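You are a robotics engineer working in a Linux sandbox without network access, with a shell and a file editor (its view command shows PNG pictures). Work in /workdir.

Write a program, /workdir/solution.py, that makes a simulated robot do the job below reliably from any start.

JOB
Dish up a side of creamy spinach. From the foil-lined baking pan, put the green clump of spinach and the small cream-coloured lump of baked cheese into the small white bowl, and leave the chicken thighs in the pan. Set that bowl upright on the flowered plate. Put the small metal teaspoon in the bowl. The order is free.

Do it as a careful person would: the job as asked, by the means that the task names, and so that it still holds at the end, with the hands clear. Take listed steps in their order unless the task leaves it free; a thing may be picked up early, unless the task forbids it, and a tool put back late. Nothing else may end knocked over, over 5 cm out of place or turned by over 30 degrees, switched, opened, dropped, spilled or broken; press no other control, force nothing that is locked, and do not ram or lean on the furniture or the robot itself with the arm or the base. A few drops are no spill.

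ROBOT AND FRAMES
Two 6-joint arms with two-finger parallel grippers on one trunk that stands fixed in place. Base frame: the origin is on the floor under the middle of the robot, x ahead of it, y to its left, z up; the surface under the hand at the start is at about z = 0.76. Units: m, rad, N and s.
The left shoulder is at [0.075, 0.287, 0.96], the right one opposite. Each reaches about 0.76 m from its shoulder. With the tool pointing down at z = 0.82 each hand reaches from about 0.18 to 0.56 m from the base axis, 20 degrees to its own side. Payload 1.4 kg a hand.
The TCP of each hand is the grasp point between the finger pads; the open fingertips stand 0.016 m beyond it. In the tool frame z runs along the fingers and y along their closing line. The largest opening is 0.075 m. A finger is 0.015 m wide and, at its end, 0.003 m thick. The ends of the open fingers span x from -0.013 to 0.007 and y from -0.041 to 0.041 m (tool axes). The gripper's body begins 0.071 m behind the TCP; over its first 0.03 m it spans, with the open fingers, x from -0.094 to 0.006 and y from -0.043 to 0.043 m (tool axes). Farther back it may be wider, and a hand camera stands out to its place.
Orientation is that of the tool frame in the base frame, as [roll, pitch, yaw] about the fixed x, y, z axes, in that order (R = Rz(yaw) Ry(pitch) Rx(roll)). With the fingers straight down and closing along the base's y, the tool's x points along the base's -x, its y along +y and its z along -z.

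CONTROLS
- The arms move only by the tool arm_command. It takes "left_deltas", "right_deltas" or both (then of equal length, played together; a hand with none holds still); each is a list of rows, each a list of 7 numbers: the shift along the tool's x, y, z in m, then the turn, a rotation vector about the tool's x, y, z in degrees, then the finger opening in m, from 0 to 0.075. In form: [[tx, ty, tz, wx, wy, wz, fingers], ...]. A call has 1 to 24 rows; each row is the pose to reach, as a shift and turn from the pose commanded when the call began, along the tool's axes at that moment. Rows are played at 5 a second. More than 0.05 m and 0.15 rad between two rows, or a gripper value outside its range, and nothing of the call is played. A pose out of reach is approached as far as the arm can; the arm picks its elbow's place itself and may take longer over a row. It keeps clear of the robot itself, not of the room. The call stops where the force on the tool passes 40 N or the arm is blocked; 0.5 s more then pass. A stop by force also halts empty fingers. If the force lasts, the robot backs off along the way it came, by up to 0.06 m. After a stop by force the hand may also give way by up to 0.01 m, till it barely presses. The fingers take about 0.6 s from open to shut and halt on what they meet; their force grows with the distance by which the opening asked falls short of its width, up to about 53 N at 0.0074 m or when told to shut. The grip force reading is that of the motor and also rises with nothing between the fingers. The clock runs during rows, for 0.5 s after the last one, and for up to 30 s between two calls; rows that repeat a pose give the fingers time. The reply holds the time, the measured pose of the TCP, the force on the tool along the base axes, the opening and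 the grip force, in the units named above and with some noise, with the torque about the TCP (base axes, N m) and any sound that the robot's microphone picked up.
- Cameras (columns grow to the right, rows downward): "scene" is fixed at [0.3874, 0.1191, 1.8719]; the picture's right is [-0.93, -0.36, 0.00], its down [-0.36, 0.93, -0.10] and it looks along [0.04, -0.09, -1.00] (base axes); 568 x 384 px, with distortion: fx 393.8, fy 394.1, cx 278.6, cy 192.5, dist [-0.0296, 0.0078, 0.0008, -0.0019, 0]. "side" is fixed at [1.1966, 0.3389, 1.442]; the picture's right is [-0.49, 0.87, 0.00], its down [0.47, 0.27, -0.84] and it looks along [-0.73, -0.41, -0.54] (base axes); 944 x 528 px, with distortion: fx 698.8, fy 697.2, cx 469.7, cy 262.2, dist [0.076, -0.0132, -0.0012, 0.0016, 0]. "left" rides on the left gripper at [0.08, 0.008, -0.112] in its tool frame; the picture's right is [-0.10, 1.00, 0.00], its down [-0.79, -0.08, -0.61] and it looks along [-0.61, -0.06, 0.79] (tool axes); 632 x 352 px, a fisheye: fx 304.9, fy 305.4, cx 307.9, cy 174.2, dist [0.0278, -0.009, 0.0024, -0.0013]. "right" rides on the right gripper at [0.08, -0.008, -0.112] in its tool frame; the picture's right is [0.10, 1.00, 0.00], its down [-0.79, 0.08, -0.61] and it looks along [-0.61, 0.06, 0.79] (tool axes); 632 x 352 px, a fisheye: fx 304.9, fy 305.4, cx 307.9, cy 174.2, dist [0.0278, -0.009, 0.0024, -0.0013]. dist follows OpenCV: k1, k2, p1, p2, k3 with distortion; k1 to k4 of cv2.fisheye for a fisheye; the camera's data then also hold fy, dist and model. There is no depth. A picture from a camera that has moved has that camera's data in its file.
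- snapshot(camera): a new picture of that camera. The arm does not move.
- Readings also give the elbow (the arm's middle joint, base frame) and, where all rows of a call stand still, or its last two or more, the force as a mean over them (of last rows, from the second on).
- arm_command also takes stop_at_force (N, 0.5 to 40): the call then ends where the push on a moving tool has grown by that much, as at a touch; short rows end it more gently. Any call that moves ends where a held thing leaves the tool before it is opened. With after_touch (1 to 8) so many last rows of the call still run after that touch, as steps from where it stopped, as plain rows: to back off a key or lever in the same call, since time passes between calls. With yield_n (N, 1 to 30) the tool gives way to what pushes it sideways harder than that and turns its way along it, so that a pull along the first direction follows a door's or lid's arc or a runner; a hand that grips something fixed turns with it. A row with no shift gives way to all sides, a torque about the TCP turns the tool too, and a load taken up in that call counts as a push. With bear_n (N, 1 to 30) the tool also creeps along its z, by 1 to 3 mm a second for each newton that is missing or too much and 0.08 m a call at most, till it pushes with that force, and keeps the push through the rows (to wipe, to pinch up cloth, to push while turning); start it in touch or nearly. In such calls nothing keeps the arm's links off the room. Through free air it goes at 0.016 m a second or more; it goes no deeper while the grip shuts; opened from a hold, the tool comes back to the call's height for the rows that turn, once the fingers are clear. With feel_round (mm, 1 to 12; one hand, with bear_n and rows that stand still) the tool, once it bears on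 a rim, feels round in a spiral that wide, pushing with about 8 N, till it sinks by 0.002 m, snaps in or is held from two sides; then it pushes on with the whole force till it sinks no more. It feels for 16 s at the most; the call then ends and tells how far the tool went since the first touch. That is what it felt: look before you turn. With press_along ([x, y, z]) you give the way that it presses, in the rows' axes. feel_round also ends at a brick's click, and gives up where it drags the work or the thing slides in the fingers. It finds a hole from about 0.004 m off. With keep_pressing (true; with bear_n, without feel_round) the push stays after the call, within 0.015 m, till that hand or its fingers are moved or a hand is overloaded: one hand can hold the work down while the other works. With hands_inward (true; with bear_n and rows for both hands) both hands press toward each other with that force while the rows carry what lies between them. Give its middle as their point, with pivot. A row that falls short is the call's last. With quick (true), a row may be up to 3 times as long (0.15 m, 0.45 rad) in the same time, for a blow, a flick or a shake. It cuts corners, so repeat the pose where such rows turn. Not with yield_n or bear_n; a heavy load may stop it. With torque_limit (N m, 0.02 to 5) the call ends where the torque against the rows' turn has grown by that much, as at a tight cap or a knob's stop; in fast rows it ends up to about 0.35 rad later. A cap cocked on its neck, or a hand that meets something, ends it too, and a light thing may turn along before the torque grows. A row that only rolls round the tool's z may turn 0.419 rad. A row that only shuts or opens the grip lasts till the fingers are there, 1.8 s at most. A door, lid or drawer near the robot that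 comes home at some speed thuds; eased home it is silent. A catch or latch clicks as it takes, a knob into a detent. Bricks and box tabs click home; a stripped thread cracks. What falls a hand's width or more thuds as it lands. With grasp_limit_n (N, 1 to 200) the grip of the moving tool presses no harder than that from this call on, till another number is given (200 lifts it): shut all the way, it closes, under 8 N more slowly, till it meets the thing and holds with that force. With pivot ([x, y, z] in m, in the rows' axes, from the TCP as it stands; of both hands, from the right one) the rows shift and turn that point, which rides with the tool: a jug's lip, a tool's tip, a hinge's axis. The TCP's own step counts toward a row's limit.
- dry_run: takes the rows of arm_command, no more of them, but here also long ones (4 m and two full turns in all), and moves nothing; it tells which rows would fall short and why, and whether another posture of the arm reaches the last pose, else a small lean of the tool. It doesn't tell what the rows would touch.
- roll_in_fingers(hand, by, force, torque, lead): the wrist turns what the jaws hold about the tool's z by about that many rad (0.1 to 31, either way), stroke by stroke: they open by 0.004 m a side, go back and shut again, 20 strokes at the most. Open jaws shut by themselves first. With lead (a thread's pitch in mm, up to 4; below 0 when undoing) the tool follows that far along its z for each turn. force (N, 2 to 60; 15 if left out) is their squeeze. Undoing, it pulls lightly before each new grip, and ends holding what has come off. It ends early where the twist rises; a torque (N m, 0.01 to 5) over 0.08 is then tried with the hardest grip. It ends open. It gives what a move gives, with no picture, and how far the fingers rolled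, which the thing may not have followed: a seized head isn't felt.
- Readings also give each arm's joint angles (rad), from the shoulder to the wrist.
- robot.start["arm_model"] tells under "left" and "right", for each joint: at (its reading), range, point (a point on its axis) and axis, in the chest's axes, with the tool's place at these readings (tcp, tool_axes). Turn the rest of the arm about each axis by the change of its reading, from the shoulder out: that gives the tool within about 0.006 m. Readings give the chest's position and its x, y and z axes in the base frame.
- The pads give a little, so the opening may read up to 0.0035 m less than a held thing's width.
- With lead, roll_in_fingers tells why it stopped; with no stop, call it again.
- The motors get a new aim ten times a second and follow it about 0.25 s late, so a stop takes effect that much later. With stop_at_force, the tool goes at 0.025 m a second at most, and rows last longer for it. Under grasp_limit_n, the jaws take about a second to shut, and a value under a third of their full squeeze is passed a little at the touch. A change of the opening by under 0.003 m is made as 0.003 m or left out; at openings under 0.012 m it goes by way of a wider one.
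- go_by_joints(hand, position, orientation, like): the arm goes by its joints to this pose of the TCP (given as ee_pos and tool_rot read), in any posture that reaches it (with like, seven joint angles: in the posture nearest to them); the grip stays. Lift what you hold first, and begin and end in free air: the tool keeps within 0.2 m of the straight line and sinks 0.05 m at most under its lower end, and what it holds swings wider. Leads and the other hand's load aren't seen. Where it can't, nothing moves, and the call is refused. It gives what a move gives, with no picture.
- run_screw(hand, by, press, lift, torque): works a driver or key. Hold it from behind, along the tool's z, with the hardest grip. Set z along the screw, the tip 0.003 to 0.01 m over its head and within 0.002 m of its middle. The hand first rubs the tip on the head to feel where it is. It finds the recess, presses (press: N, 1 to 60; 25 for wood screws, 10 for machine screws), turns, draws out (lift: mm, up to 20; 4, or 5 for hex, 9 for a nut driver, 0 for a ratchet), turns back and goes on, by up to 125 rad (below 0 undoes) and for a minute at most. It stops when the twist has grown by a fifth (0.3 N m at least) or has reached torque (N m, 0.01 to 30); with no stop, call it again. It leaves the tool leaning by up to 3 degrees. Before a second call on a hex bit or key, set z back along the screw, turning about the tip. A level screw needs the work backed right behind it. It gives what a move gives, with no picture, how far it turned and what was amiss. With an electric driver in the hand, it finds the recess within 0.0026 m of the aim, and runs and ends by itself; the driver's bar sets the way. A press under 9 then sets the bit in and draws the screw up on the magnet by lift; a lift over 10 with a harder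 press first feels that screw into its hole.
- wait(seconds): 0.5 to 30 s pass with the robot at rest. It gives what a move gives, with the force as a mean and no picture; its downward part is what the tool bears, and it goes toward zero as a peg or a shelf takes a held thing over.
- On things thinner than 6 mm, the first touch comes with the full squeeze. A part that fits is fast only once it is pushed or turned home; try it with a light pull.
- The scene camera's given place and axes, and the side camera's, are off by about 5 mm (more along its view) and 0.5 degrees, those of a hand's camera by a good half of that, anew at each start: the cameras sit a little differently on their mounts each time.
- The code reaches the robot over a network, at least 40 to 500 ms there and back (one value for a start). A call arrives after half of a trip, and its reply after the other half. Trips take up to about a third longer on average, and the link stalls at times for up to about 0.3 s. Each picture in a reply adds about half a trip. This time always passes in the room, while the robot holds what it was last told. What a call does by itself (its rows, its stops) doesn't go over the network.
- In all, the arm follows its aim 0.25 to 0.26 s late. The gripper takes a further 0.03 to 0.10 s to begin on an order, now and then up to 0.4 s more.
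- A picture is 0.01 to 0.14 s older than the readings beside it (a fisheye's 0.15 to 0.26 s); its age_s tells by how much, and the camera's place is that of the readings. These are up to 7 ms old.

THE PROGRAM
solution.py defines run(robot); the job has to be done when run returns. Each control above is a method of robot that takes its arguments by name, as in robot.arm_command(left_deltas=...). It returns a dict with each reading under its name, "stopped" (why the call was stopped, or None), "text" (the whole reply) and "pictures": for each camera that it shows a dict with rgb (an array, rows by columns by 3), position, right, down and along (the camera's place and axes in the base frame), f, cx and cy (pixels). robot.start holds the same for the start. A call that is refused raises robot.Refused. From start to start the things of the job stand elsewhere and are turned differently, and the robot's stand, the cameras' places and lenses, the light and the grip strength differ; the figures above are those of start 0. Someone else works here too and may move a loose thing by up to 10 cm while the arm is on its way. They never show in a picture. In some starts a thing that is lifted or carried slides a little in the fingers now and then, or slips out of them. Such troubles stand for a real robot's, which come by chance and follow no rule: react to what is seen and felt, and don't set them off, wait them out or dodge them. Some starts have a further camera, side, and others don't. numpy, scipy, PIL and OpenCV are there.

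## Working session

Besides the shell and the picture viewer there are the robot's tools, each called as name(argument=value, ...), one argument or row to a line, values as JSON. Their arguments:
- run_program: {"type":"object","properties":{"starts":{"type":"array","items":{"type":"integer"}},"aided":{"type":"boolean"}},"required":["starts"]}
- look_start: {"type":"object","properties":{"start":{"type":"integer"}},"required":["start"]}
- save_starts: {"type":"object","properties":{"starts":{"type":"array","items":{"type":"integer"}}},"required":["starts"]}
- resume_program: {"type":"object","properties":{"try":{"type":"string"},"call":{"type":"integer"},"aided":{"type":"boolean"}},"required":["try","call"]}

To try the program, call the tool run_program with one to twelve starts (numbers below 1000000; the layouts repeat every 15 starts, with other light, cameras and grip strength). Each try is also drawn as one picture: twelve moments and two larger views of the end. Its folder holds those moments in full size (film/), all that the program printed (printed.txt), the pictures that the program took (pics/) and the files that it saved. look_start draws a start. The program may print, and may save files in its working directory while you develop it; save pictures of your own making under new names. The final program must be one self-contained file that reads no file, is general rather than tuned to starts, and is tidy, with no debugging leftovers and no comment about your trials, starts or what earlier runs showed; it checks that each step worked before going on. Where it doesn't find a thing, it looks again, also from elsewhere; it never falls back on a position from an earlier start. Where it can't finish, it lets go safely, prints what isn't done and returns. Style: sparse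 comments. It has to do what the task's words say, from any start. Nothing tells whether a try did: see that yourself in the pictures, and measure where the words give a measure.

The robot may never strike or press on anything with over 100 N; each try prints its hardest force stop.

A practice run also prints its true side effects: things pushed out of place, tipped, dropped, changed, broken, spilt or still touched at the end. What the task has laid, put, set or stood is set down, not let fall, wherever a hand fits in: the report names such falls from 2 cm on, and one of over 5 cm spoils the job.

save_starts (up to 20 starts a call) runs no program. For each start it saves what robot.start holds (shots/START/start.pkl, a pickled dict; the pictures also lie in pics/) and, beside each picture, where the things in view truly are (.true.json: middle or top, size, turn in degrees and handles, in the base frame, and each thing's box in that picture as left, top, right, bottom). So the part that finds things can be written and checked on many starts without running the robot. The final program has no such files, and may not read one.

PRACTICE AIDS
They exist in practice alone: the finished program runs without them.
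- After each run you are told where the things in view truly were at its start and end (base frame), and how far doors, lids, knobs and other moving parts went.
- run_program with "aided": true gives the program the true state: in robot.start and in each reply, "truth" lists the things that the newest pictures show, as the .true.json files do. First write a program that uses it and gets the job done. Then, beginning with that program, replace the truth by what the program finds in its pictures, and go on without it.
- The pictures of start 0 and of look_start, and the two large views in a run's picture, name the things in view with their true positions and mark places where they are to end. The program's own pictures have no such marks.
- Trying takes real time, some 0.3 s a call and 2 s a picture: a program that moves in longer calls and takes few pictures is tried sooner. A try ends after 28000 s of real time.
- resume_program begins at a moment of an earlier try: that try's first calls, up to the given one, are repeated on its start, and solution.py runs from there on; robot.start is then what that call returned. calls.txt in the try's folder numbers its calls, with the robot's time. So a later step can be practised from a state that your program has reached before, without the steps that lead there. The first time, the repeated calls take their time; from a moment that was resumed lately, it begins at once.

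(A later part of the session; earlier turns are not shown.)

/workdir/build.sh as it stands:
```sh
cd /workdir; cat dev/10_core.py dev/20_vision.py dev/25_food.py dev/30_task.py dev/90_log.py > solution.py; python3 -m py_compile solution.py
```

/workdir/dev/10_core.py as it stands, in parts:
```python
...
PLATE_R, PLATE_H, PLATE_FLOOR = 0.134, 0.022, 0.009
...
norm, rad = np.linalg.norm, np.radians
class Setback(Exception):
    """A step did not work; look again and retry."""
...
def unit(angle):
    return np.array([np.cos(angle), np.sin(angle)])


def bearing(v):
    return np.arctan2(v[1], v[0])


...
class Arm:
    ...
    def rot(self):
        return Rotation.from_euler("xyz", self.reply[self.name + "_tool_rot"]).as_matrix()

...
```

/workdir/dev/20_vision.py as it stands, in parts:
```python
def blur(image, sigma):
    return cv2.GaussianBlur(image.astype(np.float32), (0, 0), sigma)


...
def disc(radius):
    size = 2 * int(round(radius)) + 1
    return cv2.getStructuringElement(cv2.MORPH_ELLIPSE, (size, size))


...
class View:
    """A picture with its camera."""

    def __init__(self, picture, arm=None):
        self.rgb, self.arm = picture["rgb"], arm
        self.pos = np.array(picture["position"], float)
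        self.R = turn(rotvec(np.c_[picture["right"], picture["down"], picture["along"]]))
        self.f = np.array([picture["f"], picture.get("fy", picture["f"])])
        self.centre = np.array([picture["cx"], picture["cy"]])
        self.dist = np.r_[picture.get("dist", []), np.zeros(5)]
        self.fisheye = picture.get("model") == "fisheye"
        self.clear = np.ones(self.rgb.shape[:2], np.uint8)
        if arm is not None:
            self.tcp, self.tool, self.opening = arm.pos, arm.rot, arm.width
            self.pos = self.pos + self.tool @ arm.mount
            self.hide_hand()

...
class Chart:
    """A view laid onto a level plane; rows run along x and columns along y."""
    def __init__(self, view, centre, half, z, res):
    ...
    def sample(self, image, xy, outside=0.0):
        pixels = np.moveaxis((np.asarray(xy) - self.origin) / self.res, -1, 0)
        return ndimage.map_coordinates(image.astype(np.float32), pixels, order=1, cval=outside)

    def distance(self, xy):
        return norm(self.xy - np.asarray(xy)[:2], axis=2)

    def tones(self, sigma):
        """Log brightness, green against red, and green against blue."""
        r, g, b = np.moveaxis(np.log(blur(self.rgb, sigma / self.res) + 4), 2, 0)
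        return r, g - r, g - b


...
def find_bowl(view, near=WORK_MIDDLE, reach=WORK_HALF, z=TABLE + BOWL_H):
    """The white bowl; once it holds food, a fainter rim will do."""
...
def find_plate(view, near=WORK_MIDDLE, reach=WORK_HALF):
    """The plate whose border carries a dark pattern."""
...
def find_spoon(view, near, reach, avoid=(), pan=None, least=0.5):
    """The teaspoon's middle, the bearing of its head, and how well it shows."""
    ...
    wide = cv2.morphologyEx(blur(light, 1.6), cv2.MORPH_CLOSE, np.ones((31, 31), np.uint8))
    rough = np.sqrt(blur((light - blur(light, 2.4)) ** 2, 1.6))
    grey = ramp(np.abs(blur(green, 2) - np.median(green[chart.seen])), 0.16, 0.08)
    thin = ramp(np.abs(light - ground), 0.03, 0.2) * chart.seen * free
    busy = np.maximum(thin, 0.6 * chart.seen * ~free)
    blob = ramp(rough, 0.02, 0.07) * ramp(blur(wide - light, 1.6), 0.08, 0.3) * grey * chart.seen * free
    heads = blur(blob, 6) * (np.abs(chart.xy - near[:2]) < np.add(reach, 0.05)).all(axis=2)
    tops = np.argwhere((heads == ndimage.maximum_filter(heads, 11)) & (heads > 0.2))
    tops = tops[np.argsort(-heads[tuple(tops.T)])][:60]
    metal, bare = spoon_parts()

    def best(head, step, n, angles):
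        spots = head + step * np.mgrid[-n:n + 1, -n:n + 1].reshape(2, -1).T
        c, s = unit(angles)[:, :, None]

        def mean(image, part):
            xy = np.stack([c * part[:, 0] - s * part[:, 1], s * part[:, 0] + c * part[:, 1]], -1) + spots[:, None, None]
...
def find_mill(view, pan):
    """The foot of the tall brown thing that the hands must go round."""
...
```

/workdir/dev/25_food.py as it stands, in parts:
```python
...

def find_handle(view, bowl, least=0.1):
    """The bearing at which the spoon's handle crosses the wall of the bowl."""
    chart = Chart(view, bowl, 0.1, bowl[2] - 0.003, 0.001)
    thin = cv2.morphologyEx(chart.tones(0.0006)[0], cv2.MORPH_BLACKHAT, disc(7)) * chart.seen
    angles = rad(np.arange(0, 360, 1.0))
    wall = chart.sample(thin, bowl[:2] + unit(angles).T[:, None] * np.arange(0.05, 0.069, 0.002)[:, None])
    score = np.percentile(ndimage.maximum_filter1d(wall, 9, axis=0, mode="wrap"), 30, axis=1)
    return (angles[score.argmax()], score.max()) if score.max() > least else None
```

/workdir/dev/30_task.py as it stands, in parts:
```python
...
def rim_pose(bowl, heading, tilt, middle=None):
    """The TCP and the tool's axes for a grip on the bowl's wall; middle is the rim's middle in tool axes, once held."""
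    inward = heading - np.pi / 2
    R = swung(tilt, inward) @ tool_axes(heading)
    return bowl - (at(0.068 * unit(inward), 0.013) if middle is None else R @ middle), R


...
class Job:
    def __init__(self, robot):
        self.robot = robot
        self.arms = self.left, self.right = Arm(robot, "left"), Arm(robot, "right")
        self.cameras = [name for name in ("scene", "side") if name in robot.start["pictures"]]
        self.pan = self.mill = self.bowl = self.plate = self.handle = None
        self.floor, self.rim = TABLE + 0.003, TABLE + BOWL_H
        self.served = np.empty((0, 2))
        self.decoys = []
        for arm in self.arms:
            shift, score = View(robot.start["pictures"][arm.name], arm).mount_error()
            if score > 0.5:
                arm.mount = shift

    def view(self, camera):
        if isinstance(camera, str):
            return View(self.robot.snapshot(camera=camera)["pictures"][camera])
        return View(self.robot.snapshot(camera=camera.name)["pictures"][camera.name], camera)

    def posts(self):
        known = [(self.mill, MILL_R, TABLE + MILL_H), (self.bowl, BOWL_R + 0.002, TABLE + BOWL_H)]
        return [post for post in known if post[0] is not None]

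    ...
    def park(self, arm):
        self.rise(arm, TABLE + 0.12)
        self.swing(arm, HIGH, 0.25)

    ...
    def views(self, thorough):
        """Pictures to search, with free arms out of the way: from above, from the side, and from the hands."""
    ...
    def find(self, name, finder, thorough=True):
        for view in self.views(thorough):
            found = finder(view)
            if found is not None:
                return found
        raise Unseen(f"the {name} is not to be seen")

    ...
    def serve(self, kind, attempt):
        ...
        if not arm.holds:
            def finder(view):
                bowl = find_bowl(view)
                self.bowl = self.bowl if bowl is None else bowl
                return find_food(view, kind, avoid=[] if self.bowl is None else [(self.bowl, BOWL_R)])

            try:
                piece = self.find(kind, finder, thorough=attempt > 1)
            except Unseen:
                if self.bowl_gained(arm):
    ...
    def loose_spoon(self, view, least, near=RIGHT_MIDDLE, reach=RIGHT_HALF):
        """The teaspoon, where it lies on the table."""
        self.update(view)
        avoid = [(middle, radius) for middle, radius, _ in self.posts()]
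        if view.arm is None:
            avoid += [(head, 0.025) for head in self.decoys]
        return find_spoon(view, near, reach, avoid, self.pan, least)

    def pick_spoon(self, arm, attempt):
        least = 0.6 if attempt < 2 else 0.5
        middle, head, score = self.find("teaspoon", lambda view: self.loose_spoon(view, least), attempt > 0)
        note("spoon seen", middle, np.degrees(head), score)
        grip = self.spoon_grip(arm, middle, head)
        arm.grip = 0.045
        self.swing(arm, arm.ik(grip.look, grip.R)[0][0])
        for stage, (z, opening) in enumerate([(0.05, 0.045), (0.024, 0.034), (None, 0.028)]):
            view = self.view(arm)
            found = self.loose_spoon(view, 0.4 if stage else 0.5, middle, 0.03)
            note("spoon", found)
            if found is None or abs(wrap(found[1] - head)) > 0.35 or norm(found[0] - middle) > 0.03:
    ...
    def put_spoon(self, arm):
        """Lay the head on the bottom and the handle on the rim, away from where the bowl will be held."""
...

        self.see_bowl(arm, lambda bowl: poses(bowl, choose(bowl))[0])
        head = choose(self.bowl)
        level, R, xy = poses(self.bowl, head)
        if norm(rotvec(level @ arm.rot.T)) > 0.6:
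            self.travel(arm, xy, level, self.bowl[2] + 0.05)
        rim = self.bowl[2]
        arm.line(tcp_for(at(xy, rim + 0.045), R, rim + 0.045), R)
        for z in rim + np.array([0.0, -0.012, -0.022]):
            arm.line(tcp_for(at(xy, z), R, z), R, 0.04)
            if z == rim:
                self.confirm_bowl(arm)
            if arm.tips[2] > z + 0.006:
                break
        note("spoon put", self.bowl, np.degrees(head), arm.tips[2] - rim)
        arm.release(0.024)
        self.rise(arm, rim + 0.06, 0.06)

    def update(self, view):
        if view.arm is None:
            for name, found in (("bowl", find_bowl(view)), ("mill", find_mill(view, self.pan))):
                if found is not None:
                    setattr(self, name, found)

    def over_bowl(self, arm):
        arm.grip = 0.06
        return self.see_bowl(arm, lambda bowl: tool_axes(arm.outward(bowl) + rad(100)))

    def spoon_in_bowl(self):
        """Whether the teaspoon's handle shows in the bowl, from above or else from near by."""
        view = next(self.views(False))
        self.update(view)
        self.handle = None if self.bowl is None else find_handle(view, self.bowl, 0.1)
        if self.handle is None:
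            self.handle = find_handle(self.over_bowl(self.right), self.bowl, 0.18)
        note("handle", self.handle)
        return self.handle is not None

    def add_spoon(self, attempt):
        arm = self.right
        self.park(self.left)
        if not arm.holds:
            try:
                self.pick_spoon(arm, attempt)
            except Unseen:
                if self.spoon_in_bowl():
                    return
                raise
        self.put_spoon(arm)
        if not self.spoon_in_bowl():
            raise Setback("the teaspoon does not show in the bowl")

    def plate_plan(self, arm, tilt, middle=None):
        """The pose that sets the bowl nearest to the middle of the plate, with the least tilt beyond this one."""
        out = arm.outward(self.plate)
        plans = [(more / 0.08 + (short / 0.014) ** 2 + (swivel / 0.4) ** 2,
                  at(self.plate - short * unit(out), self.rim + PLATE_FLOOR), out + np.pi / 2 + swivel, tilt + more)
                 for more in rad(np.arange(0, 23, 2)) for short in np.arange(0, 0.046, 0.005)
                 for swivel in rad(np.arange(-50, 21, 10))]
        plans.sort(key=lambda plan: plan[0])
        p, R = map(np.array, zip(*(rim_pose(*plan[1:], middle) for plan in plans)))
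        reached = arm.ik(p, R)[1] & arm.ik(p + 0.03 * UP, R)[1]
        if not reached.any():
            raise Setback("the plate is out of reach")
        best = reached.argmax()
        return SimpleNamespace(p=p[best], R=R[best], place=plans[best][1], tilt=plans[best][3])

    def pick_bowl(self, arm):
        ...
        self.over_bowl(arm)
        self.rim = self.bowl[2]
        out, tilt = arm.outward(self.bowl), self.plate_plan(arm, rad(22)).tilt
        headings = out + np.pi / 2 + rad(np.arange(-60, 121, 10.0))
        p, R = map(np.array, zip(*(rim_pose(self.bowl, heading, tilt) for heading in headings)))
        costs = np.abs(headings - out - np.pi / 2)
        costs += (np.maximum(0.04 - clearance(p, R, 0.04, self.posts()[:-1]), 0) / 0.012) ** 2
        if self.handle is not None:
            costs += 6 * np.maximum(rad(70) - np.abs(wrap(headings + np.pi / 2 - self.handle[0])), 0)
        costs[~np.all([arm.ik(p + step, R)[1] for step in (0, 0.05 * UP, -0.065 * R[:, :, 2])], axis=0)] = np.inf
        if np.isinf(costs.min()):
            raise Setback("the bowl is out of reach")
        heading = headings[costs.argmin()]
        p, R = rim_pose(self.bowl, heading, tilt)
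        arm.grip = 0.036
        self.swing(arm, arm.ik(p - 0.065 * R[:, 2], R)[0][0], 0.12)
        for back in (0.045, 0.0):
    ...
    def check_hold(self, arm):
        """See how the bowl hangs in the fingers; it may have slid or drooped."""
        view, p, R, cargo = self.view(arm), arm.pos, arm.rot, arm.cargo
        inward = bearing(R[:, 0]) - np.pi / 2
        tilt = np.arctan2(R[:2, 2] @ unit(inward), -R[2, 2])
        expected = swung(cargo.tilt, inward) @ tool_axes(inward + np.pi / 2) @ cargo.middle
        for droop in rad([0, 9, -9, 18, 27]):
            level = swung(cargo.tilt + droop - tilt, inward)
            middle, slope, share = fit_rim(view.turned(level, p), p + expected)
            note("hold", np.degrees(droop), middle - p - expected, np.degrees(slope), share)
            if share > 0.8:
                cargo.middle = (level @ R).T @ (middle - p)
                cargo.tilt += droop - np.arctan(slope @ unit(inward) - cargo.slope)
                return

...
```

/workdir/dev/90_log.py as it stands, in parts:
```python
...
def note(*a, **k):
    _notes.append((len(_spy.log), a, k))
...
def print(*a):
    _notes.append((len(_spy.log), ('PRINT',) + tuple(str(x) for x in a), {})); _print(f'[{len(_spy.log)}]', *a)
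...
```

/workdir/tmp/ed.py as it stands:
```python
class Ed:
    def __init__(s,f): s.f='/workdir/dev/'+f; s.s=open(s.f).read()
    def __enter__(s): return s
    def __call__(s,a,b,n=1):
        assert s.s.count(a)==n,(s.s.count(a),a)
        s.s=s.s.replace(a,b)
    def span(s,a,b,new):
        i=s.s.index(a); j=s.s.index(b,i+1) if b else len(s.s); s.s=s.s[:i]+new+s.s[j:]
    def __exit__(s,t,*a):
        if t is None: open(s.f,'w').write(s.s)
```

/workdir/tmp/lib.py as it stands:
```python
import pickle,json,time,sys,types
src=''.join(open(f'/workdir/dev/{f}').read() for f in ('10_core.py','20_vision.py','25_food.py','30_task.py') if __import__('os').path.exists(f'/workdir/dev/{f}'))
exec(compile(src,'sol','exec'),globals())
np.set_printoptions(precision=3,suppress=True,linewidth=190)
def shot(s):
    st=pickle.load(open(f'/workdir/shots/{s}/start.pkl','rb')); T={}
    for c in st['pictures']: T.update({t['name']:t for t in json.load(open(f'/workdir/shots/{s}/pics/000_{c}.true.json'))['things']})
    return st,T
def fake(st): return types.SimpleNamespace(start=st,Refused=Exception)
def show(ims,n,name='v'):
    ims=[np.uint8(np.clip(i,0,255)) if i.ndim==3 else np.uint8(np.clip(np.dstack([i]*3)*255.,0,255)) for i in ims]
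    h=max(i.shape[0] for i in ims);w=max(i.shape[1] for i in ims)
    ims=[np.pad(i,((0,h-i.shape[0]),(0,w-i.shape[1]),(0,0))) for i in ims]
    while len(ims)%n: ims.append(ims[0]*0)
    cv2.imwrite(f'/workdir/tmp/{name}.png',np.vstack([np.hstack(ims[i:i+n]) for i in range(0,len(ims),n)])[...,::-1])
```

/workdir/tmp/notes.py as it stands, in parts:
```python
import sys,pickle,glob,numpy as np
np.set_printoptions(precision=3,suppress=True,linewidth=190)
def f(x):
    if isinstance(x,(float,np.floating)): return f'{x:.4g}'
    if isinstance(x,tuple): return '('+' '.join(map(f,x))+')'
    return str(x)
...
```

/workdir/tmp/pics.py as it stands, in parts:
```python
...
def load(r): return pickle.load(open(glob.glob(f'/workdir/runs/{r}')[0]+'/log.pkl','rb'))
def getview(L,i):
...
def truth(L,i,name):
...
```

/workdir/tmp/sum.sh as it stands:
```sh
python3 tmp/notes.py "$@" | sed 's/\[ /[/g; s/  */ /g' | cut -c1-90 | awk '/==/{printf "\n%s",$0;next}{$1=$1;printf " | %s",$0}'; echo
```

View /workdir/tmp/v.png

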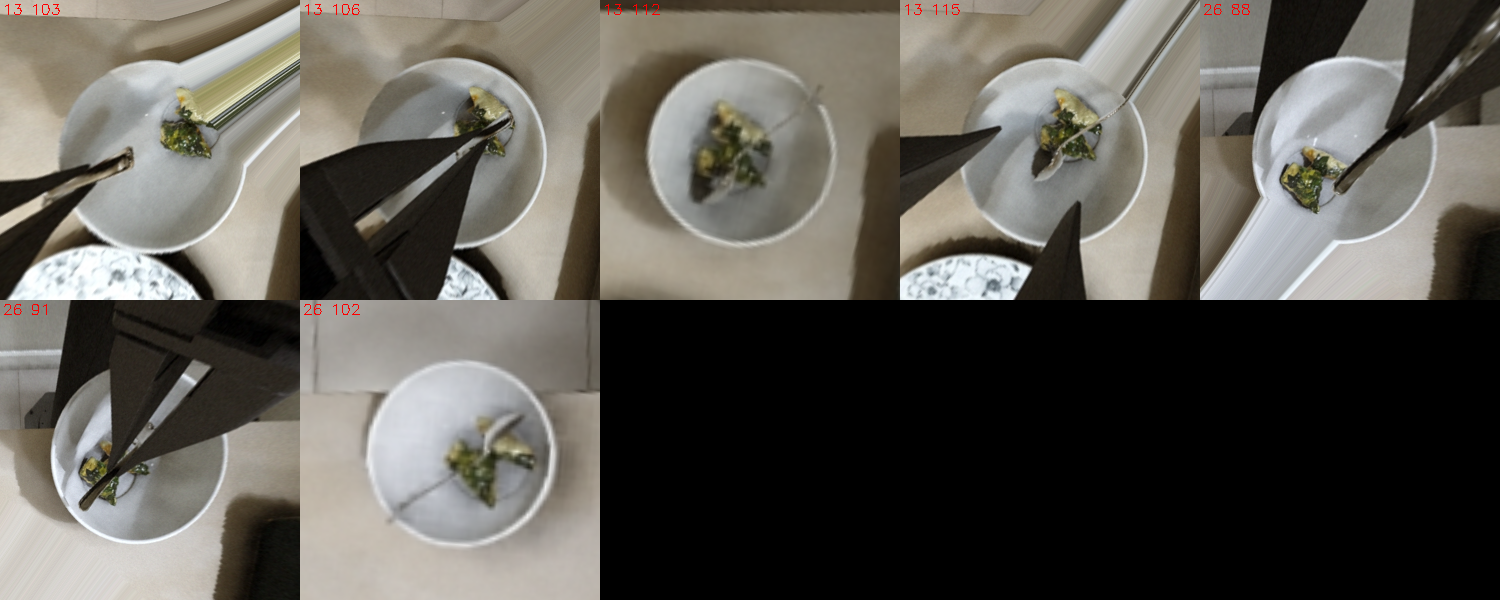

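```bash
cd /workdir; cat > tmp/e16.py <<'E'
import sys; sys.path.insert(0,'/workdir/tmp')
from pics import *
D=[]
for r in sorted(sum([glob.glob('/workdir/runs/'+p+'*') for p in sys.argv[1:]],[])):
    L=load(r.split('/')[-1]); n={}
    look={i for i,a,k in L['notes'] if a[0] in('handle','in bowl','bowl')}
    for i,e in enumerate(L['log'],1):
        if e['call']!='snapshot': continue
        cam=e['kw']['camera']
        if cam=='side': continue
        if cam in('left','right') and (i not in look or e['last'][cam+'_grip_width']<.05): continue
        if cam=='scene' and min(e['last']['right_ee_pos'][2],e['last']['left_ee_pos'][2])<1.0: continue
        b=np.array(truth(L,i,'small bowl')['centre']); b[2]+=.034; t=truth(L,i,'teas'); inside=norm(np.array(t['centre'][:2])-b[:2])<.05
        key=(cam if cam=='scene' else 'hand',bool(inside)); n[key]=n.get(key,0)+1
        if n[key]>3: continue
        v=getview(L,i); f=find_bowl(v,b,.06,b[2])
        if f is None: continue
        v.arm=None
        D.append((key,r[-11:],i,v,f,t['yaw']))
pickle.dump([(k,r,i,vars(v),f,y) for k,r,i,v,f,y in D],open('/workdir/tmp/handle.pkl','wb')); print(len(D))
E
python3 tmp/e16.py 013 014 015
cat > tmp/e17.py <<'E'
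import sys; sys.path.insert(0,'/workdir/tmp')
from pics import *
D=pickle.load(open('/workdir/tmp/handle.pkl','rb'))
def sc(view,bowl,wy,wt):
    chart = Chart(view, bowl, 0.1, bowl[2] - 0.003, 0.001)
    light,_,yellow=chart.tones(0.0006)
    warm=blur(yellow+ -chart.tones(0.0006)[1],0.8)
    thin = cv2.morphologyEx(light-wy*warm, cv2.MORPH_BLACKHAT, disc(7))
    if wt: thin=np.maximum(thin,wt*cv2.morphologyEx(light, cv2.MORPH_TOPHAT, disc(4)))
    thin=thin*chart.seen
    angles = rad(np.arange(0, 360, 1.0))
    wall = chart.sample(thin, bowl[:2] + unit(angles).T[:, None] * np.arange(0.05, 0.069, 0.002)[:, None])
    score = np.percentile(ndimage.maximum_filter1d(wall, 9, axis=0, mode="wrap"), 30, axis=1)
    return angles[score.argmax()],score.max()
for wy,wt in((0,0),(1,0),(2,0),(1,1)):
    res={}
    for k,r,i,d,f,y in D:
        v=View.__new__(View); v.__dict__.update(d); a,s=sc(v,f,wy,wt)
        res.setdefault(k,[]).append((round(float(s),2),r[-7:],i))
    print('==',wy,wt)
    for k,v in res.items():
        v.sort(); print(k,len(v),*[f'{s}:{r.split("t")[-1]}/{i}' for s,r,i in (v[:7] if k[1] else v[-7:])])
E
python3 tmp/e17.py
```

```text
153
== 0 0
('scene', False) 51 0.06:5/38 0.06:10/39 0.07:15/40 0.13:2/40 0.16:2/40 0.19:26/38 0.22:1/39
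('hand', False) 30 0.1:10/35 0.1:22/36 0.11:2/70 0.11:2/92 0.14:5/34 0.15:4/36 0.15:10/68
('hand', True) 24 0.04:12/133 0.09:5/161 0.09:13/157 0.1:5/106 0.1:13/115 0.22:4/109 0.27:4/103
('scene', True) 48 0.04:13/131 0.05:13/120 0.06:13/112 0.13:12/129 0.13:12/130 0.14:8/131 0.15:5/111
== 1 0
('scene', False) 51 0.07:10/39 0.08:5/38 0.08:15/40 0.12:2/40 0.18:1/39 0.2:2/40 0.22:26/38
('hand', False) 30 0.14:2/70 0.14:14/43 0.15:6/68 0.16:10/68 0.17:22/36 0.21:5/34 0.26:4/36
('hand', True) 24 0.06:12/133 0.09:13/115 0.09:13/157 0.12:5/161 0.15:5/106 0.3:4/109 0.33:4/103
('scene', True) 48 0.06:13/120 0.06:13/131 0.07:13/112 0.1:5/127 0.12:5/111 0.12:12/129 0.12:12/130
== 2 0
('scene', False) 51 0.07:22/40 0.1:5/38 0.11:15/40 0.14:2/40 0.2:1/39 0.23:26/38 0.24:2/40
('hand', False) 30 0.19:10/68 0.2:14/43 0.21:22/69 0.23:6/68 0.26:22/36 0.28:5/34 0.34:4/36
('hand', True) 24 0.09:12/133 0.12:13/115 0.13:13/157 0.16:5/161 0.21:5/106 0.41:4/103 0.41:26/165
('scene', True) 48 0.07:13/120 0.08:13/112 0.08:13/131 0.12:5/127 0.12:12/129 0.13:12/130 0.14:5/111
== 1 1
('scene', False) 51 0.08:9/39 0.08:15/40 0.09:10/39 0.13:2/40 0.18:1/39 0.21:2/40 0.22:26/38
('hand', False) 30 0.19:10/35 0.19:22/36 0.2:2/70 0.2:2/92 0.21:5/34 0.21:10/68 0.26:4/36
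('hand', True) 24 0.08:12/133 0.1:13/115 0.11:13/157 0.13:5/161 0.15:5/106 0.3:4/109 0.33:4/103
('scene', True) 48 0.06:13/120 0.06:13/131 0.07:13/112 0.1:5/127 0.12:5/111 0.12:12/129 0.12:12/130
```

```bash
cd /workdir; cat > tmp/e18.py <<'E'
import sys; sys.path.insert(0,'/workdir/tmp')
from pics import *
def inside_of(view,bowl):
    chart = Chart(view, bowl, 0.062, bowl[2] - 0.03, 0.001)
    light = chart.tones(0.002)[0]
    return np.where(chart.distance(bowl) < 0.055, light - np.median(light), 0)
for r in sorted(sum([glob.glob('/workdir/runs/'+p+'*') for p in sys.argv[1:]],[])):
    L=load(r.split('/')[-1]); S=[]
    first=min([i for i,a,k in L['notes'] if a[0]=='spoon seen']+[9999])
    for i,e in enumerate(L['log'],1):
        if e['call']!='snapshot' or e['kw']['camera']!='scene' or i<first-2 or e['last']['right_ee_pos'][2]<1.0: continue
        b=np.array(truth(L,i,'small bowl')['centre']); b[2]+=.034; t=truth(L,i,'teas'); inside=norm(np.array(t['centre'][:2])-b[:2])<.05
        if b[2]>.834: break
        v=getview(L,i); f=find_bowl(v)
        if f is not None: S.append((i,inside,inside_of(v,f),f))
    if not S: continue
    print(r[-11:],*[f"{i}{'+' if s else '-'}:{(np.abs(im-S[0][2])>.15).sum()}/{(np.abs(im-S[0][2])>.25).sum()}"+('m' if norm(f-S[0][3])>.005 else '') for i,s,im,f in S[1:9]])
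E
python3 tmp/e18.py 012_start11 012_start7 008 013 014 015
```

```text
/008_start0 97+:1533/991
008_start11 90-:0/0
/008_start7 89-:0/0
012_start11 6-:0/0 25-:0/0 49-:0/0 73-:0/0 96-:0/0
/012_start7 6-:0/0 30-:0/0 53-:0/0 77-:0/0 101-:0/0
/013_start1 95-:0/0 126+:1695/948
/013_start2 127+:1562/1068
/013_start3 124+:1502/948
/013_start4 106+:1281/826
/013_start5 111+:1431/740 119+:1442/770 127+:1505/771 138+:1471/737 150+:1513/761 158+:1470/750
/013_start8 101+:1524/745
014_start10 99+:1389/769 100+:1466/766
/014_start2 102+:1195/649 103+:1216/652
/014_start6 85-:0/0 113+:1629/1124 114+:1624/1130
/014_start8 100+:1192/604 101+:1181/606
/014_start9 101+:1666/922 102+:1627/908
015_start12 129+:1131/576 130+:1113/582
015_start13 85-:0/0 112+:2920/1909m 120+:2919/1922m 131+:2911/1917m 142+:2885/1910m 151+:2902/1904m 154+:2915/1914m
015_start14 98-:0/0 127+:1798/1164 128+:1796/1156
015_start15 106+:1696/1085 107+:1718/1078
015_start22 99+:1724/1272 100+:1760/1268
015_start26 102+:1114/480 104+:1114/498 117+:1130/492 126+:1118/498 135+:1138/491 146+:1107/478 148+:1143/493 162+:1116/499
```

```bash
cd /workdir; cat tmp/e15.py; python3 tmp/e15.py 014 015 2>&1 | cut -c1-260; for r in 014_start2 014_start9 015_start15 015_start12; do sh tmp/sum.sh $r hold plate down unloaded | cut -c1-900; done
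```

```text
import sys; sys.path.insert(0,'/workdir/tmp')
from pics import *
for r in sorted(sum([glob.glob('/workdir/runs/'+p+'*') for p in sys.argv[1:]],[])):
    L=load(r.split('/')[-1]); out=[]
    for i,a,k in L['notes']:
        if a[0] in('plate','down','unloaded'):
            t=truth(L,i,'small bowl'); out.append(f"{a[0]} dz{(a[3] if a[0]=='plate' else a[1])[2]*1e3:.0f} z{t['centre'][2]} t{t['tilt']} w{L['log'][i-1]['last']['right_grip_width']}")
    print(r[-10:],*out,sep=' | ')
14_start10 | plate dz46 z0.843 t11 w0.0114 | plate dz30 z0.828 t11 w0.0114 | plate dz27 z0.822 t10 w0.0114 | down dz8 z0.807 t12 w0.0114 | unloaded dz7 z0.807 t13 w0.0112
014_start2 | plate dz40 z0.839 t5 w0.0123 | plate dz36 z0.832 t8 w0.0115 | plate dz32 z0.831 t9 w0.0115 | down dz6 z0.805 t10 w0.0115 | unloaded dz4 z0.806 t10 w0.0115
014_start6 | plate dz33 z0.837 t7 w0.0123 | plate dz28 z0.825 t4 w0.0123 | down dz6 z0.803 t5 w0.0123 | unloaded dz3 z0.803 t5 w0.0123
014_start8 | plate dz39 z0.836 t7 w0.0127 | plate dz25 z0.824 t7 w0.0127 | down dz7 z0.804 t7 w0.0127 | unloaded dz5 z0.804 t7 w0.0127
014_start9 | plate dz31 z0.837 t3 w0.012 | plate dz31 z0.829 t2 w0.012 | down dz-0 z0.801 t2 w0.012 | unloaded dz-1 z0.801 t2 w0.012
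15_start12 | plate dz28 z0.834 t9 w0.0118 | plate dz25 z0.827 t8 w0.0118 | down dz2 z0.804 t8 w0.0118 | unloaded dz1 z0.804 t8 w0.0118
15_start13 | plate dz39 z0.835 t6 w0.0116 | plate dz28 z0.825 t7 w0.0116 | down dz5 z0.805 t8 w0.0116 | unloaded dz3 z0.805 t8 w0.0116
15_start14 | plate dz38 z0.844 t10 w0.0112 | plate dz31 z0.832 t9 w0.0112 | down dz5 z0.806 t9 w0.0112 | unloaded dz3 z0.805 t9 w0.0112
15_start15 | plate dz34 z0.84 t7 w0.0113 | plate dz25 z0.823 t3 w0.011 | down dz3 z0.802 t3 w0.011 | unloaded dz0 z0.802 t4 w0.0108
15_start22 | plate dz28 z0.852 t16 w0.0116 | plate dz30 z0.85 t16 w0.0116 | down dz-1 z0.819 t15 w0.0116 | unloaded dz-13 z0.807 t13 w0.0116 | unloaded dz-13 z0.807 t14 w0.0116
15_start26 | plate dz30 z0.862 t24 w0.0108 | plate dz30 z0.861 t25 w0.0108 | down dz-1 z0.83 t24 w0.0108 | unloaded dz-16 z0.81 t20 w0.0108 | unloaded dz-18 z0.81 t21 w0.0108 | unloaded dz-20 z0.81 t23 w0.0108

== 014_start2 135 calls 269.7 | 118 hold 0 [0.004 -0.01 0.006] [-2.851 5.495] 0.5586 | 118 hold 9 [0.007 -0.015 0. ] [-4.874 4.136] 0.4346 | 118 hold -9 [0.005 -0.008 0.002] [-5.916 0.187] 1.008 | 118 plate [0.704 -0.114] [0.393 0.027] [-0.393 -0.027 0.04 ] 16.75 20.75 | 124 hold 0 [0.001 0.002 0.001] [1.818 4.624] 0.9843 | 124 plate [0.704 -0.114] [0.001 -0.015] [-0.001 0.015 0.036] 13.93 21.93 | 127 hold 0 [-0.001 -0. 0. ] [-1.78 4.177] 1.018 | 127 plate [0.704 -0.114] [-0.001 0.001] [0.001 -0.001 0.032] 13.96 21.96 | 128 down [0.002 -0. 0.006] | 129 unloaded [0. -0. 0.004]

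== 014_start9 130 calls 259.6 | 117 hold 0 [-0.002 -0.007 0.007] [1.899 4.612] 0.6306 | 117 hold 9 [-0.003 -0.01 0.006] [1.479 5.942] 0.4566 | 117 hold -9 [0.002 -0.005 -0.004] [-1.556 0.807] 1.075 | 117 plate [0.653 -0.123] [0.257 -0.102] [-0.257 0.102 0.031] 18.02 18.02 | 122 hold 0 [0. 0. 0.001] [2.284 1.777] 0.9445 | 122 plate [0.653 -0.123] [0.001 0.001] [-0.001 -0.001 0.031] 19.8 19.8 | 123 down [0.003 0.001 -0. ] | 124 unloaded [0.001 -0. -0.001]

== 015_start15 135 calls 231.0 | 122 hold 0 [-0. -0.008 0.008] [-2.693 4.64 ] 0.5271 | 122 hold 9 [0.005 -0.012 0.001] [-2.819 6.424] 0.4347 | 122 hold -9 [0.003 -0.006 0.003] [-4.654 2.062] 1.047 | 122 plate [0.676 -0.125] [0.27 -0.048] [-0.27 0.048 0.034] 15.22 15.22 | 127 hold 0 [0.001 -0.001 -0.001] [-1.022 3.985] 1.006 | 127 plate [0.676 -0.125] [-0.002 0.011] [0.002 -0.011 0.025] 14.9 14.9 | 128 down [0.002 0.001 0.003] | 129 unloaded [0. -0.001 0. ]

== 015_start12 158 calls 282.2 | 145 hold 0 [-0. -0.009 0.01 ] [-1.829 5.143] 0.5908 | 145 hold 9 [0.005 -0.017 0.001] [-3.739 4.929] 0.3961 | 145 hold -9 [0.012 -0.003 -0.007] [-6.617 1.391] 0.9516 | 145 plate [0.664 -0.054] [0.248 0.005] [-0.248 -0.005 0.028] 18.53 18.53 | 150 hold 0 [0.001 -0.001 -0.001] [-0.551 5.165] 0.9674 | 150 plate [0.664 -0.054] [-0.001 0.001] [0.001 -0.001 0.025] 18.2 18.2 | 151 down [0.002 -0.001 0.002] | 152 unloaded [-0. 0. 0.001]
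```

```bash
cd /workdir; for r in 015_start22 015_start26 014_start10 015_start14; do sh tmp/sum.sh $r hold plate down unloaded confirm end width | sed 's/.*| \([0-9]* confirm[^|]*| [0-9]* confirm[^|]*| [0-9]* confirm[^|]*| [0-9]* width bowl\)/\1/' | cut -c1-1500; done; python3 - <<'E'
import sys; sys.path.insert(0,'/workdir/tmp')
from pics import *
for r in ('015_start22','015_start26','014_start10'):
    L=load(r); i0=[i for i,a,k in L['notes'] if a[0]=='width' and a[1]=='bowl'][0]
    print(r, {k:v for k,v in truth(L,i0,'small bowl').items() if k!='box'})
    for i in range(i0-1,len(L['log'])+1):
        e=L['log'][i-1]
        if e['call']!='snapshot': continue
        t=truth(L,i,'small bowl'); R=Rotation.from_euler('xyz',e['last']['right_tool_rot']).as_matrix()
        print(' ',i,e['kw']['camera'],t['centre'],t.get('tilt'),'tcp',np.round(e['last']['right_ee_pos'],3),'tooltilt',round(np.degrees(np.arccos(-R[2,2]))), 'hd',round(np.degrees(bearing(R[:,0]))))
E
```

```text
106 confirm [0. -0.001 0.004] 1.092 | 108 confirm [-0.001 0.001 0. ] 1.088 | 110 confirm [0. 0.002 -0.001] 0.9683 | 112 width bowl 0.7936 0.0116 | 116 hold 0 [-0.004 -0.014 0.006] [-1.899 6.147] 0.4652 | 116 hold 9 [0.026 0.001 -0.006] [-3.55 3.988] 0.2424 | 116 hold -9 [-0.003 -0.01 0.008] [-1.972 4.549] 0.4762 | 116 hold 18 [-0.01 -0.004 -0.001] [1.956 3.412] 0.2708 | 116 hold 27 [0.056 -0.009 -0.008] [2.113 0.288] 0.1864 | 116 plate [0.768 -0.165] [0.318 -0.036] [-0.318 0.036 0.028] 34 34 | 121 hold 0 [-0.013 -0.01 0.006] [1.473 6.461] 0.45 | 121 hold 9 [0.006 -0.024 -0.004] [3.416 3.53 ] 0.3333 | 121 hold -9 [0.007 -0.01 -0.003] [3.829 6.289] 0.4677 | 121 hold 18 [0.001 -0. 0.005] [-0.819 1.461] 0.2657 | 121 hold 27 [-0.032 -0.005 0.002] [0.615 0.967] 0.173 | 121 plate [0.768 -0.165] [-0. -0.001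] [0. 0.001 0.03 ] 34 34 | 122 down [-0.002 0.001 -0.001] | 123 unloaded [-0.012 -0.001 -0.013] | 124 unloaded [-0.009 -0.001 -0.013] | 131 end [0.763 -0.173 0.828] [0.767 -0.165]

168 confirm [0.002 0.008 -0.01 ] 0.9893 | 170 confirm [-0. -0. 0.002] 0.9944 | 172 confirm [0.004 0.001 -0.001] 0.9988 | 174 width bowl 0.7819 0.0108 | 178 hold 0 [-0.001 -0.008 0.007] [1.192 3.45 ] 0.4718 | 178 hold 9 [0.006 -0.013 -0.002] [-0.714 1.768] 0.5041 | 178 hold -9 [0.002 0.001 0.006] [1.818 7.339] 0.5001 | 178 hold 18 [0.011 -0.016 -0.004] [-0.091 4.254] 0.4095 | 178 hold 27 [0.017 -0.022 -0.005] [0.341 3.342] 0.3716 | 178 plate [0.74 -0.105] [0.341 0.006] [-0.341 -0.006 0.03 ] 28 28 | 183 hold 0 [-0.003 -0.006 0.007] [3.42 2.131] 0.4143 | 183 hold 9 [0.004 -0.014 -0.008] [1.536 5.143] 0.489 | 183 hold -9 [-0.004 -0.001 0.012] [2.177 2.376] 0.475 | 183 hold 18 [0.008 -0.021 -0.01 ] [1.801 5.316] 0.3708 | 183 hold 27 [0.033 -0.029 -0.012] [2.914 3.949] 0.3387 | 183 plate [0.74 -0.105] [0.001 -0.001] [-0.001 0.001 0.03 ] 28 28 | 184 down [-0.002 0. -0.001] | 185 unloaded [-0.016 -0.003 -0.016] | 186 unloaded [-0.013 -0.004 -0.018] | 187 unloaded [-0.009 -0.003 -0.02 ] | 194 end [0.74 -0.114 0.828] [0.74 -0.105]

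105 confirm [0.008 -0. -0.013] 1.032 | 107 confirm [0.001 0.002 0.001] 1.073 | 109 confirm [0.001 0.005 -0. ] 1.016 | 111 width bowl 0.7865 0.0114 | 115 hold 0 [0.005 -0.013 0.005] [-4.014 4.042] 0.4522 | 115 hold 9 [0.009 -0.018 -0. ] [-4.034 5.14 ] 0.4448 | 115 hold -9 [0.004 -0.007 0.007] [-4.775 4.104] 1.038 | 115 plate [0.695 -0.057] [0.266 0.018] [-0.266 -0.018 0.046] 14.04 24.04 | 120 hold 0 [-0. -0.001 -0.001] [-3.844 4.842] 1.051 | 120 plate [0.695 -0.057] [-0.003 0.013] [0.003 -0.013 0.03 ] 13.41 23.41 | 123 hold 0 [-0. 0.001 0.002] [-3.839 5.777] 1.017 | 123 plate [0.695 -0.057] [0.002 0.001] [-0.002 -0.001 0.027] 13.56 23.56 | 124 down [0.006 0.002 0.008] | 125 unloaded [0.004 0.001 0.007] | 131 end [0.687 -0.037 0.828] [0.695 -0.057]

134 confirm [0.004 0.002 -0.013] 1.025 | 136 confirm [0.001 0.002 0.001] 1.044 | 138 confirm [0.003 0.003 -0. ] 0.9927 | 140 width bowl 0.7849 0.0112 | 144 hold 0 [0.001 -0.01 0.008] [-3.282 3.638] 0.4814 | 144 hold 9 [0.009 -0.017 0. ] [-2.203 3.761] 0.4268 | 144 hold -9 [0.012 -0.003 0.001] [-0.485 1.141] 0.9508 | 144 plate [0.729 -0.158] [0.265 -0.062] [-0.265 0.062 0.038] 11.78 21.78 | 149 hold 0 [0.001 -0.001 -0.001] [-2.31 1.335] 0.791 | 149 hold 9 [-0.014 0.001 0.017] [2.539 4.063] 0.5342 | 149 hold -9 [-0.007 0.002 0.009] [-7.201 -1.763] 0.3806 | 149 hold 18 [-0.012 -0.007 0.008] [1.788 5.248] 0.4053 | 149 hold 27 [-0.006 -0.019 -0.002] [0.905 5.901] 0.332 | 149 plate [0.729 -0.158] [-0.001 -0.002] [0.001 0.002 0.031] 11.78 21.78 | 150 down [0. 0.003 0.005] | 151 unloaded [-0.001 0.001 0.003] | 158 end [0.721 -0.153 0.828] [0.729 -0.158]
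015_start22 {'name': 'small bowl', 'centre': [0.436, -0.113, 0.801], 'size': [0.15, 0.148, 0.068], 'yaw': 79.0, 'tilt': 13, 'foot_top_z': [0.744, 0.857]}
  116 right [0.445, -0.107, 0.852] 16 tcp [ 0.376 -0.13   0.856] tooltilt 33 hd 118
  120 scene [0.766, -0.175, 0.85] 16 tcp [ 0.695 -0.165  0.858] tooltilt 34 hd 91
  121 right [0.766, -0.175, 0.85] 16 tcp [ 0.695 -0.165  0.858] tooltilt 34 hd 91
  131 scene [0.761, -0.178, 0.8] 0 tcp [ 0.286 -0.471  1.018] tooltilt 8 hd 143
015_start26 {'name': 'small bowl', 'centre': [0.37, -0.092, 0.807], 'size': [0.15, 0.148, 0.068], 'yaw': 178.0, 'tilt': 20, 'foot_top_z': [0.74, 0.873]}
  178 right [0.383, -0.083, 0.862] 24 tcp [ 0.322 -0.12   0.846] tooltilt 27 hd 123
  182 scene [0.731, -0.107, 0.861] 25 tcp [ 0.662 -0.113  0.846] tooltilt 28 hd 96
  183 right [0.731, -0.107, 0.861] 25 tcp [ 0.662 -0.113  0.846] tooltilt 28 hd 96
  194 scene [0.736, -0.12, 0.8] 0 tcp [ 0.288 -0.473  1.02 ] tooltilt 8 hd 143
014_start10 {'name': 'small bowl', 'centre': [0.412, -0.053, 0.799], 'size': [0.15, 0.148, 0.068], 'yaw': 166.0, 'tilt': 9, 'foot_top_z': [0.752, 0.846]}
  115 right [0.415, -0.049, 0.843] 11 tcp [ 0.362 -0.092  0.844] tooltilt 23 hd 125
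  119 scene [0.689, -0.05, 0.828] 11 tcp [ 0.629 -0.074  0.83 ] tooltilt 25 hd 111
  120 right [0.689, -0.05, 0.828] 11 tcp [ 0.629 -0.074  0.83 ] tooltilt 25 hd 111
  122 scene [0.688, -0.051, 0.822] 10 tcp [ 0.625 -0.062  0.826] tooltilt 23 hd 101
  123 right [0.688, -0.051, 0.822] 10 tcp [ 0.625 -0.062  0.826] tooltilt 23 hd 101
  131 scene [0.694, -0.048, 0.8] 0 tcp [ 0.287 -0.472  1.019] tooltilt 8 hd 143
```

```bash
cd /workdir; cp -r dev tmp/dev_run015; cat > tmp/p9.py <<'E'
import sys; sys.path.insert(0,'tmp')
from ed import Ed
with Ed('25_food.py') as r:
    r('''def find_handle(view, bowl, least=0.1):
    """The bearing at which the spoon's handle crosses the wall of the bowl."""''','''def bowl_inside(view, bowl):
    """The light and shade in the bowl, to compare between two pictures of a fixed camera."""
    chart = Chart(view, bowl, 0.062, bowl[2] - 0.03, 0.001)
    light = chart.tones(0.002)[0]
    return np.where(chart.distance(bowl) < 0.055, light - np.median(light), 0)


def find_handle(view, bowl, least):
    """The bearing at which the spoon's handle crosses the wall of the bowl."""''')
    r('return (angles[score.argmax()], score.max()) if score.max() > least else None','return angles[score.argmax()] if score.max() > least else None')
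with Ed('30_task.py') as r:
    r('self.pan = self.mill = self.bowl = self.plate = self.handle = None','self.pan = self.mill = self.bowl = self.plate = self.handle = self.spoonless = None')
    r('''        self.update(view)
        avoid = [(middle, radius) for middle, radius, _ in self.posts()]
        if view.arm is None:
            avoid += [(head, 0.025) for head in self.decoys]
        return find_spoon(view, near, reach, avoid, self.pan, least)
''','''        self.update(view)
        avoid = [(middle, radius) for middle, radius, _ in self.posts()]
        if view.arm is None:
            avoid += [(head, 0.025) for head in self.decoys]
            avoid += [] if self.plate is None else [(self.plate, PLATE_R - 0.015)]
        return find_spoon(view, near, reach, avoid, self.pan, least)
''')
    r('''        for z in rim + np.array([0.0, -0.012, -0.022]):
''','''        self.handle = head + np.pi
        for z in rim + np.array([0.0, -0.012, -0.022]):
''')
    r('''(("bowl", find_bowl(view)), ("mill", find_mill(view, self.pan))):''','''(("bowl", find_bowl(view)), ("plate", find_plate(view)), ("mill", find_mill(view, self.pan))):''')
    r.span('    def spoon_in_bowl(self):','    def plate_plan(','''    def spoon_in_bowl(self):
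        """Whether the teaspoon shows in the bowl: by its handle or, where it lies on edge, as a new shape."""
        view = next(self.views(False))
        self.update(view)
        handle = None if self.bowl is None else find_handle(view, self.bowl, 0.1)
        if handle is None and self.bowl is not None and self.spoonless is not None and self.handle is not None:
            changed = (np.abs(bowl_inside(view, self.bowl) - self.spoonless) > 0.15).sum()
            note("changed", changed)
            if changed > 600 and self.loose_spoon(view, 0.72) is None:
                return True
        if handle is None:
            handle = find_handle(self.over_bowl(self.right), self.bowl, 0.18)
        note("handle", handle)
        self.handle = handle
        return handle is not None

    def add_spoon(self, attempt):
        arm = self.right
        self.park(self.left)
        if not arm.holds:
            if self.handle is not None and self.spoon_in_bowl():
                return
            try:
                self.pick_spoon(arm, attempt)
            except Unseen:
                if self.spoon_in_bowl():
                    return
                raise
        self.put_spoon(arm)
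        if not self.spoon_in_bowl():
            raise Setback("the teaspoon does not show in the bowl")

''')
    r('self.handle[0])','self.handle)')
    r('''        least = 0.6 if attempt < 2 else 0.5
        middle, head, score = self.find("teaspoon", lambda view: self.loose_spoon(view, least), attempt > 0)
''','''        def finder(view):
            found = self.loose_spoon(view, 0.6 if attempt < 2 else 0.5)
            if view.name == "scene" and self.bowl is not None:
                self.spoonless = bowl_inside(view, self.bowl)
            return found

        middle, head, score = self.find("teaspoon", finder, attempt > 0)
''')
    r('''        if isinstance(camera, str):
            return View(self.robot.snapshot(camera=camera)["pictures"][camera])
        return View(self.robot.snapshot(camera=camera.name)["pictures"][camera.name], camera)
''','''        name, arm = (camera, None) if isinstance(camera, str) else (camera.name, camera)
        return View(self.robot.snapshot(camera=name)["pictures"][name], arm, name)
''')
    r('for droop in rad([0, 9, -9, 18, 27]):','for droop in rad([0, -9, 9, -18, -27, 18, 27]):')
    r('rad(np.arange(0, 23, 2))','rad(np.arange(0, 29, 2))')
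with Ed('20_vision.py') as r:
    r('''    def __init__(self, picture, arm=None):
        self.rgb, self.arm = picture["rgb"], arm
''','''    def __init__(self, picture, arm=None, name=None):
        self.rgb, self.arm, self.name = picture["rgb"], arm, name
''')
    r('''    tops = tops[np.argsort''','''    tops = tops[np.argsort''')
E
python3 tmp/p9.py && sh build.sh && cat tmp/lib.py | head -30
cat > tmp/e19.py <<'E'
import sys; sys.path.insert(0,'/workdir/tmp')
from pics import *
# replay check_hold on logged pictures
for r in sorted(sum([glob.glob('/workdir/runs/'+p+'*') for p in sys.argv[1:]],[])):
    L=load(r.split('/')[-1]); i0=[i for i,a,k in L['notes'] if a[0]=='width' and a[1]=='bowl'][-1]
    idx=sorted({i for i,a,k in L['notes'] if a[0]=='hold' and i>i0})
    e=L['log'][i0-3]['last']; R0=Rotation.from_euler('xyz',e['right_tool_rot']).as_matrix()
    tilt=np.arccos(-R0[2,2]); hd=bearing(R0[:,0]); p,R=rim_pose(np.zeros(3),hd,tilt)
    cargo=SimpleNamespace(tilt=tilt,middle=R.T@(-p),slope=0.0); out=[]
    for i in idx:
        v=getview(L,i); J=Job.__new__(Job); J.view=lambda a: v; v.arm.cargo=cargo
        before=cargo.tilt; Job.check_hold(J,v.arm); T=np.degrees(np.arccos(-v.arm.rot[2,2])); t=truth(L,i,'small bowl')
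        out.append(f"T{T:.0f} lvl{np.degrees(cargo.tilt):.0f}{'' if before!=cargo.tilt else '!'} est{T-np.degrees(cargo.tilt):.0f} true{t['tilt']} dz{1e3*((v.arm.pos+v.arm.rot@cargo.middle)[2]-t['centre'][2]-.034):.0f}")
    print(r[-10:],*out,sep=' | ')
E
python3 tmp/e19.py 014 015
```

```text
import pickle,json,time,sys,types
src=''.join(open(f'/workdir/dev/{f}').read() for f in ('10_core.py','20_vision.py','25_food.py','30_task.py') if __import__('os').path.exists(f'/workdir/dev/{f}'))
exec(compile(src,'sol','exec'),globals())
np.set_printoptions(precision=3,suppress=True,linewidth=190)
def shot(s):
    st=pickle.load(open(f'/workdir/shots/{s}/start.pkl','rb')); T={}
    for c in st['pictures']: T.update({t['name']:t for t in json.load(open(f'/workdir/shots/{s}/pics/000_{c}.true.json'))['things']})
    return st,T
def fake(st): return types.SimpleNamespace(start=st,Refused=Exception)
def show(ims,n,name='v'):
    ims=[np.uint8(np.clip(i,0,255)) if i.ndim==3 else np.uint8(np.clip(np.dstack([i]*3)*255.,0,255)) for i in ims]
    h=max(i.shape[0] for i in ims);w=max(i.shape[1] for i in ims)
    ims=[np.pad(i,((0,h-i.shape[0]),(0,w-i.shape[1]),(0,0))) for i in ims]
    while len(ims)%n: ims.append(ims[0]*0)
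    cv2.imwrite(f'/workdir/tmp/{name}.png',np.vstack([np.hstack(ims[i:i+n]) for i in range(0,len(ims),n)])[...,::-1])Traceback (most recent call last):
  File "/workdir/tmp/e19.py", line 12, in <module>
    before=cargo.tilt; Job.check_hold(J,v.arm); T=np.degrees(np.arccos(-v.arm.rot[2,2])); t=truth(L,i,'small bowl')
                       ~~~~~~~~~~~~~~^^^^^^^^^
  File "sol", line 1203, in check_hold
NameError: name 'note' is not defined. Did you mean: 'None'?
```

```bash
cd /workdir; echo '
def note(*a,**k): pass' >> tmp/lib.py; python3 tmp/e19.py 014 015
```

```text
14_start10 | T23 lvl16 est7 true11 dz-7 | T25 lvl16 est9 true11 dz-6 | T23 lvl15 est7 true10 dz-7
014_start2 | T21 lvl17 est4 true5 dz-1 | T21 lvl14 est7 true8 dz-3 | T23 lvl15 est8 true9 dz0
014_start6 | T22 lvl17 est5 true7 dz-1 | T16 lvl16 est-0 true4 dz0
014_start8 | T21 lvl15 est7 true7 dz-14 | T21 lvl20 est1 true7 dz-5
014_start9 | T22 lvl14 est7 true3 dz19 | T18 lvl14 est4 true2 dz17
15_start12 | T21 lvl17 est4 true9 dz0 | T18 lvl17 est1 true8 dz1
15_start13 | T21 lvl17 est4 true6 dz6 | T22 lvl17 est6 true7 dz6
15_start14 | T23 lvl14 est9 true10 dz-14 | T22 lvl14! est8 true9 dz-11
15_start15 | T22 lvl15 est7 true7 dz2 | T15 lvl15 est-0 true3 dz4
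15_start22 | T33 lvl16 est18 true16 dz3 | T34 lvl17 est18 true16 dz8
15_start26 | T27 lvl6 est21 true24 dz-12 | T28 lvl6 est22 true25 dz-11
```

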